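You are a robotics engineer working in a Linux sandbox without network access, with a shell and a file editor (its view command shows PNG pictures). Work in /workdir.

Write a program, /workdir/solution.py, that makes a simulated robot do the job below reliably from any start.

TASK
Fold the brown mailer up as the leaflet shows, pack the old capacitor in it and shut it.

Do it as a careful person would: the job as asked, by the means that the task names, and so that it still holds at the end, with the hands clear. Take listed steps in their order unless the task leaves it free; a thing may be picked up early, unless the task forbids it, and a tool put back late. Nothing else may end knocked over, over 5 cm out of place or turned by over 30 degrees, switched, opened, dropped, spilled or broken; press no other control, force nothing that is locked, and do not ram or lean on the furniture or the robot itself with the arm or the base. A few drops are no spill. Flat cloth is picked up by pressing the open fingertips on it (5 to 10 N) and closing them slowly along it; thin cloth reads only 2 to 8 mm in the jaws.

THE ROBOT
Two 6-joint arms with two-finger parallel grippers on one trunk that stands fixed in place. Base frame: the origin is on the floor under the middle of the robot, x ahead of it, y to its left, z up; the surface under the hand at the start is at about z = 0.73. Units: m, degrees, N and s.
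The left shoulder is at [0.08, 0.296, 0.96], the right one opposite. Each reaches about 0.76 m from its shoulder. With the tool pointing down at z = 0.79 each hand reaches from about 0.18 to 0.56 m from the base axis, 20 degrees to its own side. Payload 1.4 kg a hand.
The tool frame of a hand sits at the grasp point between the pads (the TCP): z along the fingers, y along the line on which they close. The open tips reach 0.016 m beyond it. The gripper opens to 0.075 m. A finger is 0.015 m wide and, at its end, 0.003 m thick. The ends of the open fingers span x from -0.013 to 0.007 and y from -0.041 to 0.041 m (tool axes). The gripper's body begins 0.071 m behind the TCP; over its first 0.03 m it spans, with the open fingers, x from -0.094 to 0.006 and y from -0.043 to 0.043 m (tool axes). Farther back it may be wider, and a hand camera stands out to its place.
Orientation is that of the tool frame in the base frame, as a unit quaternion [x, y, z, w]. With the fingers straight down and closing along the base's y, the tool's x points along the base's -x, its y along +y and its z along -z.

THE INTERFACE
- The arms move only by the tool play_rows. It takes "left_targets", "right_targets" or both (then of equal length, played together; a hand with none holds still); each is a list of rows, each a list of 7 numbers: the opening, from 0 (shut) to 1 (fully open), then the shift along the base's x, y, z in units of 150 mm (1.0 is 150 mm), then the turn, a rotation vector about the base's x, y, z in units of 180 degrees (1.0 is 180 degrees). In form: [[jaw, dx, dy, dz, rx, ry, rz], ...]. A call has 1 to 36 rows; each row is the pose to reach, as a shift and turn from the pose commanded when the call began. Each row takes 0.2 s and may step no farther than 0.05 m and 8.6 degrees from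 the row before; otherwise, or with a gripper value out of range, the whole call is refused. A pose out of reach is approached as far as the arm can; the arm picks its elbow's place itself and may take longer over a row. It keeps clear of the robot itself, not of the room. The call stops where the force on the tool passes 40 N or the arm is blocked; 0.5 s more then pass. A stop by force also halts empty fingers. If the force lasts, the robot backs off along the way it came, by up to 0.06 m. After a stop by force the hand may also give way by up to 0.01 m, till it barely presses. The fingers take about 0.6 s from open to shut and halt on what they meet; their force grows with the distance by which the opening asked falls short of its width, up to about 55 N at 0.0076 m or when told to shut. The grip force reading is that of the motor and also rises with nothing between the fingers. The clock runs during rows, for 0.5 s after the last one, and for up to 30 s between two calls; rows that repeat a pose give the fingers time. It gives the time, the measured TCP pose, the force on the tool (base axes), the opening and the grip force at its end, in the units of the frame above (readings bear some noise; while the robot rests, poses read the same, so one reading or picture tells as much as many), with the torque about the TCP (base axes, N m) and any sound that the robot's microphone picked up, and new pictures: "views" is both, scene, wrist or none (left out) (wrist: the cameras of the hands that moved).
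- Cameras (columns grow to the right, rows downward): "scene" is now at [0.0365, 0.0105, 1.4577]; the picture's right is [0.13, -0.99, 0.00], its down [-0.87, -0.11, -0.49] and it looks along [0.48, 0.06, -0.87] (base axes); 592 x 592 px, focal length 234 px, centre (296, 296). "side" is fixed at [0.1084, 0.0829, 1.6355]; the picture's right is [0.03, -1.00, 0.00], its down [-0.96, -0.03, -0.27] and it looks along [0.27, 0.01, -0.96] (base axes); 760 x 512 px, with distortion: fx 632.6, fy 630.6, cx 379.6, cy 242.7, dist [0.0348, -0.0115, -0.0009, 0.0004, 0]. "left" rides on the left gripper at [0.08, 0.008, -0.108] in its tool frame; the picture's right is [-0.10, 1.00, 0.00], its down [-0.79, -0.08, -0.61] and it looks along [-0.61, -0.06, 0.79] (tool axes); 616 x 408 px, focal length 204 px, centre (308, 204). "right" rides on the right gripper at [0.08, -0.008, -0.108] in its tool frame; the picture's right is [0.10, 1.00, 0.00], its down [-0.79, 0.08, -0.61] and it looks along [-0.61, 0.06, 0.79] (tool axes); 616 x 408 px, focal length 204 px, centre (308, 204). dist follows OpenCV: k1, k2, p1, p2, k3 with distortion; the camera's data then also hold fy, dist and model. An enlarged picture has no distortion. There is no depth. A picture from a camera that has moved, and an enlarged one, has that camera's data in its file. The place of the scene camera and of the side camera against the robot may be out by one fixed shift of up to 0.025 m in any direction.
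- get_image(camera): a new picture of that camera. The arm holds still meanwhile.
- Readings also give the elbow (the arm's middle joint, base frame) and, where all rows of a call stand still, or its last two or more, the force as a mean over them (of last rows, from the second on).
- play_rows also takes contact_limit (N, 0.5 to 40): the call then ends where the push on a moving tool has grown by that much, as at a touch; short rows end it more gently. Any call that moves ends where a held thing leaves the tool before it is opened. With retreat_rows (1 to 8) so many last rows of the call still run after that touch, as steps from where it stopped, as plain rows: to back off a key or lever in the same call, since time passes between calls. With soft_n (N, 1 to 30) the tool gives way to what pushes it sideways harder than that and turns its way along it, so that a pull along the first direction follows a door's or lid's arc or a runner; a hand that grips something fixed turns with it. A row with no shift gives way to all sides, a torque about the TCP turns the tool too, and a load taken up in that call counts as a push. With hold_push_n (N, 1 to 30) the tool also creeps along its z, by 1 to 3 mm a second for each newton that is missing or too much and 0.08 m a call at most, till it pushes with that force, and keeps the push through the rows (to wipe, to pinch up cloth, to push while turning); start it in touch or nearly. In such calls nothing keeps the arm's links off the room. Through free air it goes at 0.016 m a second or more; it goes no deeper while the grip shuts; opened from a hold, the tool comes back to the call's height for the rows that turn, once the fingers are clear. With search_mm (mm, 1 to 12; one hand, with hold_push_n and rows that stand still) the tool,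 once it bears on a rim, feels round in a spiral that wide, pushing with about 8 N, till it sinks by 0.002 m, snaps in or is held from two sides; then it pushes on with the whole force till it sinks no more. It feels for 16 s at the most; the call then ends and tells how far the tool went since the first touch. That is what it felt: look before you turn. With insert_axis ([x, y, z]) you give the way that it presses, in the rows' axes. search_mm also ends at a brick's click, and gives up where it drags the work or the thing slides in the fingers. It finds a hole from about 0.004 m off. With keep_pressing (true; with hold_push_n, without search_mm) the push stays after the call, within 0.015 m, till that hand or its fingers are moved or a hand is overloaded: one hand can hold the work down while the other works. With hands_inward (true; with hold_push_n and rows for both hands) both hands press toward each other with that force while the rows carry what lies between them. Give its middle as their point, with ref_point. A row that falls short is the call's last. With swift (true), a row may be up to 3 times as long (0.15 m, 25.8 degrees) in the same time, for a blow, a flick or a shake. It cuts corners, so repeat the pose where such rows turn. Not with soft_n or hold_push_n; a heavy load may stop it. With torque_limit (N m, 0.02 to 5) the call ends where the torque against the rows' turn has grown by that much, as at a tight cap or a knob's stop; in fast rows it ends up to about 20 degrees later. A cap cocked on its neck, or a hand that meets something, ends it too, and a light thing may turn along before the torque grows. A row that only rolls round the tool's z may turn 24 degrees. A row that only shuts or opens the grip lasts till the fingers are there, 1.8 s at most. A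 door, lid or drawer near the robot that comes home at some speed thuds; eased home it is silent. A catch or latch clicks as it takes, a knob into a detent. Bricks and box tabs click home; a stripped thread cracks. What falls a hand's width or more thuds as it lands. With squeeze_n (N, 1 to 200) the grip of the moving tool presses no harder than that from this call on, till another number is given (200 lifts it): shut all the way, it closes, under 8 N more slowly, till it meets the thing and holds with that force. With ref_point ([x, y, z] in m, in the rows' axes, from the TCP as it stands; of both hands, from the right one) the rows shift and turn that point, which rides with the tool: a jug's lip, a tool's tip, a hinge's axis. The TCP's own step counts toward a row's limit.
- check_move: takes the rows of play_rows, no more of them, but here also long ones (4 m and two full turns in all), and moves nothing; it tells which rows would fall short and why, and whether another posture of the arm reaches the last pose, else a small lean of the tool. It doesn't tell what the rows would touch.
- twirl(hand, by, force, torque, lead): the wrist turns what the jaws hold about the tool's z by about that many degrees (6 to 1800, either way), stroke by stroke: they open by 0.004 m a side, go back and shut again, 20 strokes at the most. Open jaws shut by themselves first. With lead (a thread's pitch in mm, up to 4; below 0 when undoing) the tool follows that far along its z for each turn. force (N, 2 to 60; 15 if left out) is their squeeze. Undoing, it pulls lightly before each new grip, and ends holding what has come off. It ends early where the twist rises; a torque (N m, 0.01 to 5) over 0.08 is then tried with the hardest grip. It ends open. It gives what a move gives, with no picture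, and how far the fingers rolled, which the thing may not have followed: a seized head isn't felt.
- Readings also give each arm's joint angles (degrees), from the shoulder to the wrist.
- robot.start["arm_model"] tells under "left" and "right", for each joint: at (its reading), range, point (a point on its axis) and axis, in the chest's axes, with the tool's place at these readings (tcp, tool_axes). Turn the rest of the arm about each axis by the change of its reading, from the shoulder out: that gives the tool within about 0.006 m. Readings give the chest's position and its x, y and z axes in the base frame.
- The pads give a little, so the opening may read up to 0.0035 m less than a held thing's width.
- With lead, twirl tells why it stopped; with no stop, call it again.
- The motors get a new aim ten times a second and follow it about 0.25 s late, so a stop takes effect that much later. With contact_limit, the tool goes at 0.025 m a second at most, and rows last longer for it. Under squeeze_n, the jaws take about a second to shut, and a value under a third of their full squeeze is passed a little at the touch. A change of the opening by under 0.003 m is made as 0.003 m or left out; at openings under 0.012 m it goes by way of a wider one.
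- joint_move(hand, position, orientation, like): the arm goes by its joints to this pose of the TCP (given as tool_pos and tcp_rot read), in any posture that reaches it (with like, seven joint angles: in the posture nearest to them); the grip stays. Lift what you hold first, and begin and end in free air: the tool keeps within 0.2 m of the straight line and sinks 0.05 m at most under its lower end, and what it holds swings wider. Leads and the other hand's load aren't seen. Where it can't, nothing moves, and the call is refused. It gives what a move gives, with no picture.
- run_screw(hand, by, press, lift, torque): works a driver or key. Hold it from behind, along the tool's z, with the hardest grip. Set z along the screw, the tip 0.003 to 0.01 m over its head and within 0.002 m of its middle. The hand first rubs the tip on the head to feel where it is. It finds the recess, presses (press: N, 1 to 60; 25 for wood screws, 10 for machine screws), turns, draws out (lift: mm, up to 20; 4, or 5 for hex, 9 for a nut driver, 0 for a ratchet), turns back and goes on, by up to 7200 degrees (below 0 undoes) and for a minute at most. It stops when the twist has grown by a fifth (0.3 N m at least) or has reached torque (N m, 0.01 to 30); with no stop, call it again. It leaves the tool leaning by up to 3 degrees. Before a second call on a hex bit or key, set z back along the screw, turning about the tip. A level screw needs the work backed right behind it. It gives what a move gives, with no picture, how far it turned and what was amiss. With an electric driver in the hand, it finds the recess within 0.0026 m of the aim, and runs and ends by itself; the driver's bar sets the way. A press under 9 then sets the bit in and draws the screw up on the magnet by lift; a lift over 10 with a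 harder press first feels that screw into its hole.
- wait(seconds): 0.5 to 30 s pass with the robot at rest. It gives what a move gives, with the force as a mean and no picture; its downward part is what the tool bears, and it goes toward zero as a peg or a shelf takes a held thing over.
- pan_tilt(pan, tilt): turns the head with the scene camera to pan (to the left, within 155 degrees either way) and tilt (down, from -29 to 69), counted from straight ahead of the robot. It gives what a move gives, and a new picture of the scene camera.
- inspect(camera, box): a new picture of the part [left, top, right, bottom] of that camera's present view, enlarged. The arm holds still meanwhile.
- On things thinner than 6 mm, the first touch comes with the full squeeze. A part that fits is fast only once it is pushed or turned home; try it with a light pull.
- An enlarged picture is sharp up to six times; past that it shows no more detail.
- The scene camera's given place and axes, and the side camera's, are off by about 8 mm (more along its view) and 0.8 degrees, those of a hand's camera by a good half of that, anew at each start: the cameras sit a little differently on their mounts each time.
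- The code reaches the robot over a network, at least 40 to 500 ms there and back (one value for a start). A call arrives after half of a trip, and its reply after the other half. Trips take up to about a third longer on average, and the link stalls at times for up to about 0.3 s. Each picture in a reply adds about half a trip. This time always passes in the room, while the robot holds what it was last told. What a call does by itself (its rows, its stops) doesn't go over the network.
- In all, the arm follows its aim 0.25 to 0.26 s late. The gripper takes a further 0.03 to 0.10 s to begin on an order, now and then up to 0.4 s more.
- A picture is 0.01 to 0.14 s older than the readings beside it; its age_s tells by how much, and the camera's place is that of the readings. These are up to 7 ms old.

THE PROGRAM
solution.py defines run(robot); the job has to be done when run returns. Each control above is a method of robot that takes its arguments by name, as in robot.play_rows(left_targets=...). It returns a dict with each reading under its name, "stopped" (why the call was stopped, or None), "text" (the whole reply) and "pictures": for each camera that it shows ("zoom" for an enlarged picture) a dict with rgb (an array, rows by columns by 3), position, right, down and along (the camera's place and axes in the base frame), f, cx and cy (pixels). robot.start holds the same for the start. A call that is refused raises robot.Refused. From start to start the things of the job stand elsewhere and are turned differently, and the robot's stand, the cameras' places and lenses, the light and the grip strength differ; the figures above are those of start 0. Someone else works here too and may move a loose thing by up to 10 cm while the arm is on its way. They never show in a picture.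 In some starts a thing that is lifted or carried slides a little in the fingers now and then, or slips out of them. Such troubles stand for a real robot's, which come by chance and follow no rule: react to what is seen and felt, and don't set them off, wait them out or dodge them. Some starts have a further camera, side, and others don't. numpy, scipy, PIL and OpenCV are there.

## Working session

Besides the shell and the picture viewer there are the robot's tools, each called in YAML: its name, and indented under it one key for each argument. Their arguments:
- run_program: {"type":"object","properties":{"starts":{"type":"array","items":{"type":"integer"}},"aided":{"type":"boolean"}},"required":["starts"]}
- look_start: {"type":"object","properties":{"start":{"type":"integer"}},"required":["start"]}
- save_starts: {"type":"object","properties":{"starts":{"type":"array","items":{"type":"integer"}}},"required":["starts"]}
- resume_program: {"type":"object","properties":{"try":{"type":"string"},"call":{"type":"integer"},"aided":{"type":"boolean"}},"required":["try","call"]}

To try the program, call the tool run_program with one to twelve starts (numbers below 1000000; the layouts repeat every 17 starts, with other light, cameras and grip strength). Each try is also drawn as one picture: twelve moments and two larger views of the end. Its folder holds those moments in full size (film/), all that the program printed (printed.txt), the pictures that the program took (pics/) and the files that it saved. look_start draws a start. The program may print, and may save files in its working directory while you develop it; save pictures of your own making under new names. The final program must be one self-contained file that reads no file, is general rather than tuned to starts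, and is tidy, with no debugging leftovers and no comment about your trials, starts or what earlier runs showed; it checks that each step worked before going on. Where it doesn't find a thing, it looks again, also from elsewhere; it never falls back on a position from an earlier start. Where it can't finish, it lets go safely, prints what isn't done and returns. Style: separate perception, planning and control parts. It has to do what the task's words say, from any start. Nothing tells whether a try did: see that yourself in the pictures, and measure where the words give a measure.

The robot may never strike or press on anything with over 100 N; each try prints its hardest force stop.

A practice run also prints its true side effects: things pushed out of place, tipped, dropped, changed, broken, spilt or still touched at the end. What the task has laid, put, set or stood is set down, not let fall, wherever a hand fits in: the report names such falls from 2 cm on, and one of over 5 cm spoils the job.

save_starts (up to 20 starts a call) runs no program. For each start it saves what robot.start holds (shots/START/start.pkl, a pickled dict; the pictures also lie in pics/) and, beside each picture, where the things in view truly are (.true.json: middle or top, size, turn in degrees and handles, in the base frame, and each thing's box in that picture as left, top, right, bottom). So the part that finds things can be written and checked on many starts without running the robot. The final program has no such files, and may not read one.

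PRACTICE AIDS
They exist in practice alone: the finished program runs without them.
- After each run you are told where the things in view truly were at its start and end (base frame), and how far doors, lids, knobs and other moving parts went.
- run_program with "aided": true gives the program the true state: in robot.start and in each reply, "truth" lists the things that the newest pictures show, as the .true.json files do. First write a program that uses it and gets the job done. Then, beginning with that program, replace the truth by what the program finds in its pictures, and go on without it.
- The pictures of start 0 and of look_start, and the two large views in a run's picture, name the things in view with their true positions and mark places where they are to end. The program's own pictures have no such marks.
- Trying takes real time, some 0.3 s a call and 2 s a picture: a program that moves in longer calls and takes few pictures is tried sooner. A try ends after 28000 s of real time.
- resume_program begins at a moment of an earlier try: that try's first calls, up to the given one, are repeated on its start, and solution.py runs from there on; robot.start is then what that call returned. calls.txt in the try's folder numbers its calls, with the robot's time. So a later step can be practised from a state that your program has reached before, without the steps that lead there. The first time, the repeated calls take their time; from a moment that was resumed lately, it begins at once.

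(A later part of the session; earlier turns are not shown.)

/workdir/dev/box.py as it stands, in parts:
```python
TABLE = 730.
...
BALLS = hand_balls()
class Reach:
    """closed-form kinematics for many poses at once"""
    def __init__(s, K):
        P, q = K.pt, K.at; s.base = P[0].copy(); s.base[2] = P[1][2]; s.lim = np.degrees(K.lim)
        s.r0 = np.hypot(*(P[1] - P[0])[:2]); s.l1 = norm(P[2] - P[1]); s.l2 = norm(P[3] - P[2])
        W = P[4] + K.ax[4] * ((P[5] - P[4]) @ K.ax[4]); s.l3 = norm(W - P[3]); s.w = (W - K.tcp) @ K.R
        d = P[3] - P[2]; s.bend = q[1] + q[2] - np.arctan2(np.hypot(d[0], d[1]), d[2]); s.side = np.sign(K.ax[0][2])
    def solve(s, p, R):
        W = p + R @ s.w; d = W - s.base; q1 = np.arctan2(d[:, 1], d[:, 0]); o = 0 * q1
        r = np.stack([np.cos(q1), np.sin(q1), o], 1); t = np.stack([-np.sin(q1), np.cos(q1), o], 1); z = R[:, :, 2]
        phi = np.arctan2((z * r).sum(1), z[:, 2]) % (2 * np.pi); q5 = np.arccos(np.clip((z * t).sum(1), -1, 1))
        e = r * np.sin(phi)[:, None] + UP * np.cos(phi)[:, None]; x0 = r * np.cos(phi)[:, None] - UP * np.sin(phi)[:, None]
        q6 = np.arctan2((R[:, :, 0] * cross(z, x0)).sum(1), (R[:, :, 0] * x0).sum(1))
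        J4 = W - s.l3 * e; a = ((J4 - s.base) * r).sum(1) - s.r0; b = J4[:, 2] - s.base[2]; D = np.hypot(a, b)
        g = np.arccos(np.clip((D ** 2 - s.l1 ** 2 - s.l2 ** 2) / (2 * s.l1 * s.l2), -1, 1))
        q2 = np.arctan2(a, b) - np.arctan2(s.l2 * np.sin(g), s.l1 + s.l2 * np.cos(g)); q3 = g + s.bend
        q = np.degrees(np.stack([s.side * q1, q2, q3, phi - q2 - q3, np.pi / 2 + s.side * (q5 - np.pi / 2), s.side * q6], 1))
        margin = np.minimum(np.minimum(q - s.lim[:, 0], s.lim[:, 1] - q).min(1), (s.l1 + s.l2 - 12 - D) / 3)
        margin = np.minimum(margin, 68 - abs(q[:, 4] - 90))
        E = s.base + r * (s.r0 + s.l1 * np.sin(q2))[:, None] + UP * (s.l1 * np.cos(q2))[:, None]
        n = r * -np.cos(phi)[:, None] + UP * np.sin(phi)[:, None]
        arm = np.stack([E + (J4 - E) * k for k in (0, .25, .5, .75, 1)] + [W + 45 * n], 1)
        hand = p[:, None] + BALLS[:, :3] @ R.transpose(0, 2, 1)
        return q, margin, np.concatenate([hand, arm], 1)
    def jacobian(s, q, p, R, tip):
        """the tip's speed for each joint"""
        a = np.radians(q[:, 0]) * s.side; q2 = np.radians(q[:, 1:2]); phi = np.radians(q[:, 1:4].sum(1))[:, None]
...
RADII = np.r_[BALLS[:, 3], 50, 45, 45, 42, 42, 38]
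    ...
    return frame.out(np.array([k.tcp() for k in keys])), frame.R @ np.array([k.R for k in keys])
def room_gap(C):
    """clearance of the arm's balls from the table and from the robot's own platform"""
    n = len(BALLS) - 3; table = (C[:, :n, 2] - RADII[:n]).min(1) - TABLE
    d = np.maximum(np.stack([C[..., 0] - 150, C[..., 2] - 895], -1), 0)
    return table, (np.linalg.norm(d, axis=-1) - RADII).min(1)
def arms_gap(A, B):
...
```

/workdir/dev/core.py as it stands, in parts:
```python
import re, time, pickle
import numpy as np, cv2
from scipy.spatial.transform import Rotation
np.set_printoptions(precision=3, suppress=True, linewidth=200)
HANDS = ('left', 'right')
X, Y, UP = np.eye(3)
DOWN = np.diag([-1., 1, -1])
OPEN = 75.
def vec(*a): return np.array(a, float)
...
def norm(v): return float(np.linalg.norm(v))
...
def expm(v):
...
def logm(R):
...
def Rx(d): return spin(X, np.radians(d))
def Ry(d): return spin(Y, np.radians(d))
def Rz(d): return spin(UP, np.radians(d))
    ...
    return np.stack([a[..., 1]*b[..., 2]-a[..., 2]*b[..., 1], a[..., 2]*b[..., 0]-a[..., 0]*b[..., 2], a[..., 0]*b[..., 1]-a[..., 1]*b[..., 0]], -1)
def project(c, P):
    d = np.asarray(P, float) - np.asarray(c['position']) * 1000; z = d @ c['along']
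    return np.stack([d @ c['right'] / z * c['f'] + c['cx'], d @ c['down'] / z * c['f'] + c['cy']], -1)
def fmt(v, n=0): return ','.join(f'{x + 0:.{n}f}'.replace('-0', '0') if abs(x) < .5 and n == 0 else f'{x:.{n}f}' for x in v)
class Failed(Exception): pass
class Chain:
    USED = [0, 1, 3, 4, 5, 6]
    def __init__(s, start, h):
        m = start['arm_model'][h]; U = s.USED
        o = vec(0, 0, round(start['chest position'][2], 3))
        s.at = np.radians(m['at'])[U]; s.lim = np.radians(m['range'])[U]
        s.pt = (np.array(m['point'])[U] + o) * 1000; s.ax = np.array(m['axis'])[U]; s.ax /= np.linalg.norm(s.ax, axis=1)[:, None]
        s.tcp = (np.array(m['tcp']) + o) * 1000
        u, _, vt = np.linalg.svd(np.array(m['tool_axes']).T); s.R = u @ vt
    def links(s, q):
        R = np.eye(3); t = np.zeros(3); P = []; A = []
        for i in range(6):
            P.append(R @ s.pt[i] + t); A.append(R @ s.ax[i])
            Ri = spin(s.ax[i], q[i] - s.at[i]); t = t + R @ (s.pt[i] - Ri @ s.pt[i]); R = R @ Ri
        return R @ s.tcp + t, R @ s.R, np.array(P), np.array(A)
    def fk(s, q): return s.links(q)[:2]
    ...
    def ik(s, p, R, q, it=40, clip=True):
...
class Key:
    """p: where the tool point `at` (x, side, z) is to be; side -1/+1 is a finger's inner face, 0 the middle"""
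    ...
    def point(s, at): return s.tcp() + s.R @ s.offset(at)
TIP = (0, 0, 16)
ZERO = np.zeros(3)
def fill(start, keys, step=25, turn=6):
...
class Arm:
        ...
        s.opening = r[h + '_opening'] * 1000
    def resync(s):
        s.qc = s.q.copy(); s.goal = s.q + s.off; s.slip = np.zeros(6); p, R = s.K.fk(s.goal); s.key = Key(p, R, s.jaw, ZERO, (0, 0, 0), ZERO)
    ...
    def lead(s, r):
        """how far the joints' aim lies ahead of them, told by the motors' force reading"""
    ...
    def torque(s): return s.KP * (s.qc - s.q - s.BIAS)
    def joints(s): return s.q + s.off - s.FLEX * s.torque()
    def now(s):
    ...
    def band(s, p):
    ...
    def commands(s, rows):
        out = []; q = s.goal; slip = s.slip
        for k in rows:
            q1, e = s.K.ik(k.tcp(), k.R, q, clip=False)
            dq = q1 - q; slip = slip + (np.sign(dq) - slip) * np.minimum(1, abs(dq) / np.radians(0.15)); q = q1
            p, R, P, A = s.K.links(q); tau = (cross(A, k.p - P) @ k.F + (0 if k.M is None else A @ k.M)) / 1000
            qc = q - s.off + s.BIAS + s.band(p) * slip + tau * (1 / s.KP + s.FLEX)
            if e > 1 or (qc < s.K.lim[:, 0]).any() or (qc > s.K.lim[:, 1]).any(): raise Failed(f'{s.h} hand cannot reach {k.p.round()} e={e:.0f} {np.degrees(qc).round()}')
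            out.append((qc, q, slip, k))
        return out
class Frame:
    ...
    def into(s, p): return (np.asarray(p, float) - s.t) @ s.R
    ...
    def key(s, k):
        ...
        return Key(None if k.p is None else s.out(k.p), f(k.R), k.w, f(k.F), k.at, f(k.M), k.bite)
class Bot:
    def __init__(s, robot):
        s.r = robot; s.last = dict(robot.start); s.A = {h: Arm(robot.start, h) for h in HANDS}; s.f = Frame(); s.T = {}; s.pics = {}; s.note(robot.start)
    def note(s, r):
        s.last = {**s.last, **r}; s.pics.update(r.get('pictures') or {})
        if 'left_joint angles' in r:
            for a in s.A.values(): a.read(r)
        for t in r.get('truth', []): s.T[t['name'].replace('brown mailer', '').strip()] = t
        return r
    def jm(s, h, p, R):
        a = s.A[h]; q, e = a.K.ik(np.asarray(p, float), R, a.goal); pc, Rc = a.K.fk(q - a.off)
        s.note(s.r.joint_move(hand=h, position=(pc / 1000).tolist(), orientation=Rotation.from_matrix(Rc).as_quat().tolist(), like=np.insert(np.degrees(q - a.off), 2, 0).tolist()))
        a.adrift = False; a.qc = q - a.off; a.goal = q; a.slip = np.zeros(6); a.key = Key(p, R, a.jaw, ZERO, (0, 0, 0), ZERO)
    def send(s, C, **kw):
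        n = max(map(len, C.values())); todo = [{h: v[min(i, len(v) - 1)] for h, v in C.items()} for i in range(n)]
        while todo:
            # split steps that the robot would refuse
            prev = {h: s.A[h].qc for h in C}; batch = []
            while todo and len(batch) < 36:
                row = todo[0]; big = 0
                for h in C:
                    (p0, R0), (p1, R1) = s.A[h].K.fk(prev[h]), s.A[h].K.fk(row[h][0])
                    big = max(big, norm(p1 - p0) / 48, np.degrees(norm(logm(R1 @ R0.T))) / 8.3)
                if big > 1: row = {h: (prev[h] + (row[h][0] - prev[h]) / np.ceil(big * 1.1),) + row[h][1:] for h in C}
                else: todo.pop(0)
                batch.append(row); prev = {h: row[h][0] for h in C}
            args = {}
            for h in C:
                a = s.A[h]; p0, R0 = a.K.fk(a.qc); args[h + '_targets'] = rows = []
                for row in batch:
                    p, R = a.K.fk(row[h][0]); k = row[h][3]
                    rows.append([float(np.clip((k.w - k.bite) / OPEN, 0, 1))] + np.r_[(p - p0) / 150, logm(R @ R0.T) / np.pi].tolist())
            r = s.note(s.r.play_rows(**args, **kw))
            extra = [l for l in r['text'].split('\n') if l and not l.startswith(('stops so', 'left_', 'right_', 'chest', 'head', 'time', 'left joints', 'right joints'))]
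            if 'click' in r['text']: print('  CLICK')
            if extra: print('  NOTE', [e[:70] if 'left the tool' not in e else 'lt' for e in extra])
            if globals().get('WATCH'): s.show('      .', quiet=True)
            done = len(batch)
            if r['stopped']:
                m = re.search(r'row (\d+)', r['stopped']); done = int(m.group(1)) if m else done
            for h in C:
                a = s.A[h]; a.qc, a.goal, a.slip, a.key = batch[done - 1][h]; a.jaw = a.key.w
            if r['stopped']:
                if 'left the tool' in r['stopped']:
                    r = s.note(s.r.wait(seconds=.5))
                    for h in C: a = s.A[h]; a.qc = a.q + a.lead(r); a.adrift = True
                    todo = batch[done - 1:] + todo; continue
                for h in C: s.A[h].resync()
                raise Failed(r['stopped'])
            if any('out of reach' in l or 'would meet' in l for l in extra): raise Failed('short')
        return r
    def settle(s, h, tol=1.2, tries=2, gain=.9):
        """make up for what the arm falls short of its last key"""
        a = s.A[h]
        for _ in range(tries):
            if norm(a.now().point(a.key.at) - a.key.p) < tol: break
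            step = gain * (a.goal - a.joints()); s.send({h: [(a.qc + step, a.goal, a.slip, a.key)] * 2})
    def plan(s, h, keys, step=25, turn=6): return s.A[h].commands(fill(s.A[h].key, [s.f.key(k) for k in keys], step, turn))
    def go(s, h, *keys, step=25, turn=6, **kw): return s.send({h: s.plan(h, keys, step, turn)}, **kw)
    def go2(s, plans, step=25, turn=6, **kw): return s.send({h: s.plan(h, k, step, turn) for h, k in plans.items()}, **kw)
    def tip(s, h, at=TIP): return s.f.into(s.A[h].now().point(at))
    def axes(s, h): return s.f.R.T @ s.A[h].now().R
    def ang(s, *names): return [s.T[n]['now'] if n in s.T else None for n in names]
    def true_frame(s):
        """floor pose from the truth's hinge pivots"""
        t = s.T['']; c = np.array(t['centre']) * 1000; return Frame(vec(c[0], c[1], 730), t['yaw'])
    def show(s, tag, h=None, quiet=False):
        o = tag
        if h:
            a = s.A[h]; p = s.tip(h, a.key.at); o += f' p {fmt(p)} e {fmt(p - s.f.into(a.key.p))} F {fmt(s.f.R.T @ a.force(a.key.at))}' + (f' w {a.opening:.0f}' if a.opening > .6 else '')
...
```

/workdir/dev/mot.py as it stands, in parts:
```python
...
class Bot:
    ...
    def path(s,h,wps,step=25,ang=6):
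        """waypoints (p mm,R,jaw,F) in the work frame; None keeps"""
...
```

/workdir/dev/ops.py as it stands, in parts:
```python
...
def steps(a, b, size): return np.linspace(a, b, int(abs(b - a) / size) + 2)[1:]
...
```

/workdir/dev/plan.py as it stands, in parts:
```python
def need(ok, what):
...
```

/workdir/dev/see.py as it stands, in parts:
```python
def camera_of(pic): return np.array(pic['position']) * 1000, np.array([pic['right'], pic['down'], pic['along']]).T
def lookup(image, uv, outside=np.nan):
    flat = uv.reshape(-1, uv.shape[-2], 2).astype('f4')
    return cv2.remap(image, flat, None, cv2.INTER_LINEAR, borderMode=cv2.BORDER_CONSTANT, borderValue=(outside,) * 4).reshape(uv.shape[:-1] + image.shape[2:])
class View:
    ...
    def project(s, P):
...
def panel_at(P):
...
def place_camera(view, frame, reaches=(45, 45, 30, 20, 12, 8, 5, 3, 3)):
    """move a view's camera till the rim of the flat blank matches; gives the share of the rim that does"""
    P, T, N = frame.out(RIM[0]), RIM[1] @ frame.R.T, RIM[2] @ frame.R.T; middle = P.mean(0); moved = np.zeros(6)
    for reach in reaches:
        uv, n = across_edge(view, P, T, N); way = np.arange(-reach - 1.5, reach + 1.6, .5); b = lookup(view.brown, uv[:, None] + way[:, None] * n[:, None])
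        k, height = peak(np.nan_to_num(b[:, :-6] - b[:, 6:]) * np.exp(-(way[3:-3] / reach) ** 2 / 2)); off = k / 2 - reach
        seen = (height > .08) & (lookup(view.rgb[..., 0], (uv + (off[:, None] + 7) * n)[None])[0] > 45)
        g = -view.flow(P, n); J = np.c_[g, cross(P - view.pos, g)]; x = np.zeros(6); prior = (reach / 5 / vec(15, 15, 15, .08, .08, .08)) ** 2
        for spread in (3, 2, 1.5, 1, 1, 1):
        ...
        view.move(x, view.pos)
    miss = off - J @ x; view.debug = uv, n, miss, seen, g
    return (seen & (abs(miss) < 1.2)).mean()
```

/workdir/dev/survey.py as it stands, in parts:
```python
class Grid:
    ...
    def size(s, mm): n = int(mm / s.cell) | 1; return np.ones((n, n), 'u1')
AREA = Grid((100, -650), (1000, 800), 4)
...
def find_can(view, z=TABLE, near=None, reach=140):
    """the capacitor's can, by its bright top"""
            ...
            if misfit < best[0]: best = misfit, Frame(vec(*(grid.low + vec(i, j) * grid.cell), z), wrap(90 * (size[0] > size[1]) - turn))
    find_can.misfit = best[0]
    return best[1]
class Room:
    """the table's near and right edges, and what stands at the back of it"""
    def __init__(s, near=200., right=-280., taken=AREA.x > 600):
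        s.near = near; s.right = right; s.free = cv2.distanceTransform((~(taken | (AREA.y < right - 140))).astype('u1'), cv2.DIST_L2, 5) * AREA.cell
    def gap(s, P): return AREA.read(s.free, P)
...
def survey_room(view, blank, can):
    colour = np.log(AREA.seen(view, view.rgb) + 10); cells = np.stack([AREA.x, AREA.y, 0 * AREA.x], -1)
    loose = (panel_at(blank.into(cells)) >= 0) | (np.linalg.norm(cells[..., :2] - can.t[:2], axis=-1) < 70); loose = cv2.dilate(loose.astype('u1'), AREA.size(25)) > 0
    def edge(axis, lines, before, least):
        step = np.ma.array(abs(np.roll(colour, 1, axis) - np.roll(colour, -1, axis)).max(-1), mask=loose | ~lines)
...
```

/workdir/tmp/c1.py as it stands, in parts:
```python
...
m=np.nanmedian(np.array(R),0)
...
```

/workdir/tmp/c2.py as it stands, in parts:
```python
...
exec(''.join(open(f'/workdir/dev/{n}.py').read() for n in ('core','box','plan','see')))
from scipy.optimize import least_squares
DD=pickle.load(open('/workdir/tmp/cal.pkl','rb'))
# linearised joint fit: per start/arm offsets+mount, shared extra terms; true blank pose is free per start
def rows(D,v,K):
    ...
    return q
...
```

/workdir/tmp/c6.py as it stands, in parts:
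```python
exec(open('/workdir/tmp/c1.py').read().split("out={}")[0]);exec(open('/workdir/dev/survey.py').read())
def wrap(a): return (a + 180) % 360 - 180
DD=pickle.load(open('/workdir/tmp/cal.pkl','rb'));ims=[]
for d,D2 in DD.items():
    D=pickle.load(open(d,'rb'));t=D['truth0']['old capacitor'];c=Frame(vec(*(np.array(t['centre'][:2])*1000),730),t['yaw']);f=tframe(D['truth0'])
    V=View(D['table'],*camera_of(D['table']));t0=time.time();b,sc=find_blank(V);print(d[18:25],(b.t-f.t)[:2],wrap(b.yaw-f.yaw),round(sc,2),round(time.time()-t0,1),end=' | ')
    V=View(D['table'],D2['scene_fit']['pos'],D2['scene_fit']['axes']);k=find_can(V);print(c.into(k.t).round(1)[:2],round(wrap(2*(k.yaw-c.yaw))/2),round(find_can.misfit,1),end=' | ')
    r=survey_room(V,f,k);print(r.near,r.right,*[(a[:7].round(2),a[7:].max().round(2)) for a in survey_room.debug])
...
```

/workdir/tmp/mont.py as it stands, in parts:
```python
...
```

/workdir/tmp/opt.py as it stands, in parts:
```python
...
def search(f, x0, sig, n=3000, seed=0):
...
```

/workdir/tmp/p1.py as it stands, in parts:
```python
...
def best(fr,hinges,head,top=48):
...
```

```bash
cd /workdir && mkdir -p old && cp -r dev old/dev_ctx9 && python3 - <<'E'
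import re
s=open('dev/core.py').read()
s=s.replace("import re, time, pickle\n","import copy, re\nfrom collections import Counter\n").replace("np.set_printoptions(precision=3, suppress=True, linewidth=200)\n","").replace("from scipy.spatial.transform","from scipy.optimize import least_squares\nfrom scipy.spatial.transform")
a=s.index("def project(c, P)");b=s.index("class Failed")
s=s[:a]+"def wrap(a): return (a + 180) % 360 - 180\ndef camera_of(pic): return np.array(pic['position']) * 1000, np.array([pic['right'], pic['down'], pic['along']]).T\n"+s[b:]
s=s.replace("class Failed(Exception): pass\n","class Failed(Exception): pass\ndef need(ok, what):\n    if not ok: raise Failed(what)\n")
s=s.replace("    def links(s, q):","""    def moved(s, shift, tilt):
        K = copy.copy(s); Q = expm(tilt); foot = s.pt[0]
        K.pt = foot + shift + (s.pt - foot) @ Q.T; K.tcp = foot + shift + Q @ (s.tcp - foot); K.ax = s.ax @ Q.T; K.R = Q @ s.R; return K
    def links(s, q):""")
a=s.index("    def __init__(s, start, h):\n        s.h = h; s.K = Chain");b=s.index("    def resync(s):")
s=s[:a]+'''    PLAY = np.radians([.17, 0, 0, 0, 0, 0])
    def __init__(s, start, h):
        s.h = h; s.drawn = Chain(start, h); s.adrift = False; s.read(start); s.jaw = min(OPEN, s.opening)
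        p, R = s.drawn.fk(s.q); pos, axes = camera_of(start['pictures'][h]); s.mount = (pos - p) @ R, R.T @ axes
        s.correct(np.zeros(17)); s.reach = Reach(s); s.resync()
    def correct(s, errors):
        """take on the errors of the joints' zeros (6), the foot's place (3) and tilt (2), the camera's place (3) and turn (3)"""
        s.off = np.radians(errors[:6]); s.K = s.drawn.moved(errors[6:9], np.radians([*errors[9:11], 0]))
        s.eye = s.mount[0] + errors[11:14]; s.eye_axes = expm(np.radians(errors[14:])) @ s.mount[1]
    def read(s, r):
        h = s.h
        s.q = s.drawn.ik(np.array(r[h + '_tool_pos']) * 1000, Rotation.from_quat(r[h + '_tcp_rot']).as_matrix(), np.radians(r[h + '_joint angles'])[Chain.USED], it=3, clip=False)[0]
        s.opening = r[h + '_opening'] * 1000
    def joints_of(s, pic):
        """the joints' readings when a picture was taken, less their play"""
        pos, axes = camera_of(pic); R = axes @ s.mount[1].T
        return s.drawn.ik(pos - R @ s.mount[0], R, s.q, clip=False)[0] - s.PLAY * s.slip
    def camera(s, q):
        p, R = s.K.fk(q + s.off); return p + R @ s.eye, R @ s.eye_axes
'''+s[b:]
s=s.replace("return s.q + s.off - s.FLEX * s.torque()","return s.q + s.off - s.FLEX * s.torque() - s.PLAY * np.tanh(s.torque() / .2)")
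s=s.replace("qc = q - s.off + s.BIAS + s.band(p) * slip + tau * (1 / s.KP + s.FLEX)","lead = s.band(p) * slip + tau / s.KP; qc = q - s.off + s.BIAS + lead + tau * s.FLEX + s.PLAY * np.tanh(lead * s.KP / .2)")
s=s.replace("raise Failed(f'{s.h} hand cannot reach {k.p.round()} e={e:.0f} {np.degrees(qc).round()}')","raise Failed(f'the {s.h} hand cannot reach {k.p.round()}')")
a=s.index("class Bot:")
s=s[:a]+'''class Bot:
    """the robot's two arms; keys are given in the mailer's frame f"""
    def __init__(s, robot):
        s.r = robot; s.last = {}; s.A = {h: Arm(robot.start, h) for h in HANDS}; s.f = Frame(); s.pics = {}; s.note(robot.start)
    def note(s, r):
        s.last = {**s.last, **r}; s.pics.update(r.get('pictures') or {})
        if 'left_joint angles' in r:
            for a in s.A.values(): a.read(r)
        return r
    def call(s, tool, **args):
        try: return s.note(getattr(s.r, tool)(**args))
        except s.r.Refused as why: raise Failed(f'{tool} was refused: {why}')
    def jm(s, h, p, R):
        """move by the joints, which also tells the arm's aim anew"""
        a = s.A[h]; q, _ = a.K.ik(np.asarray(p, float), R, a.goal); pc, Rc = a.drawn.fk(q - a.off)
        r = s.call('joint_move', hand=h, position=(pc / 1000).tolist(), orientation=Rotation.from_matrix(Rc).as_quat().tolist(), like=np.insert(np.degrees(q - a.off), 2, 0).tolist())
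        a.adrift = False; a.qc = q - a.off; a.slip = np.tanh((a.qc - a.q) * a.KP / .2); a.goal = q; a.key = Key(p, R, a.jaw, ZERO, (0, 0, 0), ZERO)
        if r['stopped']: a.resync(); raise Failed(r['stopped'])
    def send(s, C, **kw):
        n = max(map(len, C.values())); todo = [{h: v[min(i, len(v) - 1)] for h, v in C.items()} for i in range(n)]; heard = ''
        for _ in range(n + 20):
            if not todo: break
            prev = {h: s.A[h].qc for h in C}; batch = []
            while todo and len(batch) < 36:
                row = todo[0]; big = 0
                for h in C:
                    (p0, R0), (p1, R1) = s.A[h].drawn.fk(prev[h]), s.A[h].drawn.fk(row[h][0])
                    big = max(big, norm(p1 - p0) / 48, np.degrees(norm(logm(R1 @ R0.T))) / 8.3)
                if big > 1: row = {h: (prev[h] + (row[h][0] - prev[h]) / np.ceil(big * 1.1),) + row[h][1:] for h in C}
                else: todo.pop(0)
                batch.append(row); prev = {h: row[h][0] for h in C}
            args = {}
            for h in C:
                a = s.A[h]; p0, R0 = a.drawn.fk(a.qc); args[h + '_targets'] = rows = []
                for row in batch:
                    p, R = a.drawn.fk(row[h][0]); k = row[h][3]
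                    rows.append([float(np.clip((k.w - k.bite) / OPEN, 0, 1))] + np.r_[(p - p0) / 150, logm(R @ R0.T) / np.pi].tolist())
            r = s.call('play_rows', **args, **kw); heard += r['text']; done = len(batch)
            if r['stopped'] and (m := re.search(r'row (\\d+)', r['stopped'])): done = int(m.group(1))
            for h in C:
                a = s.A[h]; a.qc, a.goal, a.slip, a.key = batch[done - 1][h]; a.jaw = a.key.w
            if r['stopped'] and 'left the tool' in r['stopped']:
                r = s.call('wait', seconds=.5); todo = batch[done - 1:] + todo
                for h in C: a = s.A[h]; a.qc = a.q + a.lead(r); a.adrift = True
            elif r['stopped'] or 'out of reach' in r['text']:
                for h in C: s.A[h].resync(); s.A[h].adrift = True
                raise Failed(r['stopped'] or 'a hand fell short of its aim')
        return heard
    def settle(s, h, tol=1.2, tries=2, gain=.9):
        """make up for what the arm falls short of its last key"""
        a = s.A[h]
        for _ in range(tries):
            if norm(a.now().point(a.key.at) - a.key.p) < tol: break
            step = gain * (a.goal - a.joints()); s.send({h: [(a.qc + step, a.goal, a.slip, a.key)] * 2})
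    def plan(s, h, keys, step=25, turn=6): return s.A[h].commands(fill(s.A[h].key, [s.f.key(k) for k in keys], step, turn))
    def go(s, h, *keys, step=25, turn=6, **kw): return s.send({h: s.plan(h, keys, step, turn)}, **kw)
    def tip(s, h, at=TIP): return s.f.into(s.A[h].now().point(at))
    def axes(s, h): return s.f.R.T @ s.A[h].now().R
def grip(head, lean=0., beta=0., flip=1):
    """jaws close along `head`; lean>0: the hand's top goes toward `head`; beta tilts it along the hinge"""
    return Rz(head) @ Ry(lean) @ Rx(beta) @ DOWN @ Rz(90 * flip)
'''
open('dev/core.py','w').write(s)
s=open('dev/box.py').read()
s=s.replace("""    def __init__(s, K):
        P, q = K.pt, K.at; s.base = P[0].copy(); s.base[2] = P[1][2]; s.lim = np.degrees(K.lim)""","""    def __init__(s, arm):
        K = arm.drawn; P, q = K.pt, K.at; s.base = vec(*P[0][:2], P[1][2]) + arm.K.pt[0] - P[0]; s.lim = np.degrees(K.lim + arm.off[:, None])""")
s=s.replace("""        hand = p[:, None] + BALLS[:, :3] @ R.transpose(0, 2, 1)
""","""        hand = p[:, None] + BALLS[:, :3] @ R.transpose(0, 2, 1)
        upper = np.stack([s.base + (E - s.base) * k for k in (0, .25, .5)], 1)
        margin = np.minimum(margin, ((np.linalg.norm(hand[:, :, None] - upper[:, None], axis=-1).min(2) - BALLS[:, 3]).min(1) - 88) / 2)
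""")
s=s.replace('''def room_gap(C):
    """clearance of the arm's balls from the table and from the robot's own platform"""''','''def room_gap(room, C):
    """clearance of the arm's balls from the table, and from the robot's own platform and what stands about"""''')
s=s.replace("return table, (np.linalg.norm(d, axis=-1) - RADII).min(1)","return table, (np.minimum(np.linalg.norm(d, axis=-1), room.gap(C) + 15 + np.where(C[..., 1] > room.right, .3 * (C[..., 2] - TABLE), 0)) - RADII).min(1)")
open('dev/box.py','w').write(s)
s=open('dev/see.py').read()
s=s[s.index("def lookup"):].replace("miss = off - J @ x; view.debug = uv, n, miss, seen, g\n    return (seen & (abs(miss) < 1.2)).mean()","return (seen & (abs(off - J @ x) < 1.2)).mean()").replace("; middle = P.mean(0); moved = np.zeros(6)","")
open('dev/see.py','w').write(s)
s=open('dev/survey.py').read()
a=s.index("    def edge(axis")
s=s[:a]+'''    steps = [abs(np.roll(colour, 1, axis) - np.roll(colour, -1, axis)).max(-1) for axis in (0, 1)]
    def edge(axis, lines, before, least, unseen):
        step = np.ma.median(np.ma.array(steps[axis], mask=loose | ~lines), 1 - axis).filled(0); places = (AREA.x[:, 0], AREA.y[0])[axis]
        return places[(step > least) & (places < before)].max(initial=unseen) - AREA.cell
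    near = edge(0, abs(AREA.y - 50) < 280, blank.t[0] - 30, .12, 190); right = edge(1, abs(AREA.x - near - 200) < 170, -150, .06, -450)
    rough = ((np.hypot(*steps) > .16) & (AREA.x > near + 330) & (AREA.y > right + 25) & ~loose).astype('u1')
    _, blob, stats, _ = cv2.connectedComponentsWithStats(cv2.morphologyEx(rough, cv2.MORPH_CLOSE, AREA.size(30)))
    return Room(near, right, np.maximum.accumulate((blob > 0) & (stats[blob, cv2.CC_STAT_AREA] > 60), 0))
'''
s=s.replace("    find_can.misfit = best[0]\n","").replace("def __init__(s, near=200., right=-280., taken=AREA.x > 600):","def __init__(s, near=200., right=-280., taken=AREA.x > 590):")
s=s.replace("loose = (panel_at(blank.into(cells)) >= 0) | (np.linalg.norm(cells[..., :2] - can.t[:2], axis=-1) < 70); loose = cv2.dilate(loose.astype('u1'), AREA.size(25)) > 0","loose = (cv2.dilate((panel_at(blank.into(cells)) >= 0).astype('u1'), AREA.size(22)) > 0) | (np.linalg.norm(cells[..., :2] - can.t[:2], axis=-1) < 90)")
open('dev/survey.py','w').write(s)
E
cat > tmp/lib.py <<'E'
import sys,pickle,time,glob,os;sys.path.insert(0,'/workdir/tmp')
from mont import mont
def load(*names): exec(''.join(open(f'/workdir/dev/{n}.py').read() for n in names),sys.modules['__main__'].__dict__)
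E
sed -i '1s/.*/from lib import *\nload("core","box","see","survey");np.set_printoptions(precision=2,suppress=True,linewidth=200)\ndef tframe(T): c=np.array(T[""]["centre"])*1000; return Frame(vec(c[0],c[1],730),T[""]["yaw"])/; /^def wrap/d; s/,round(find_can.misfit,1)//g; s/,\*\[(a\[:7\].*debug\]//; /^    o=\[\]/,/print(.     /d' tmp/c6.py && python3 tmp/c6.py
```

```text
start11 [-11.  25.] -1.0 0.9 0.2 | [-6.4  0.7] 0 | 304 -406
start14 [ 5. -8.] -1.0 0.95 0.2 | [-5.9  0.2] 1 | 204 -398
start16 [34. -9.] 1.0 0.79 0.2 | [-6.1  3.1] 0 | 304 -398
start4/ [ 8. -9.] -1.0 0.91 0.2 | [-3.9  0.2] 0 | 256 -294
start9/ [11. 11.] 1.0 0.93 0.2 | [-5.5  2.5] -1 | 200 -398
```

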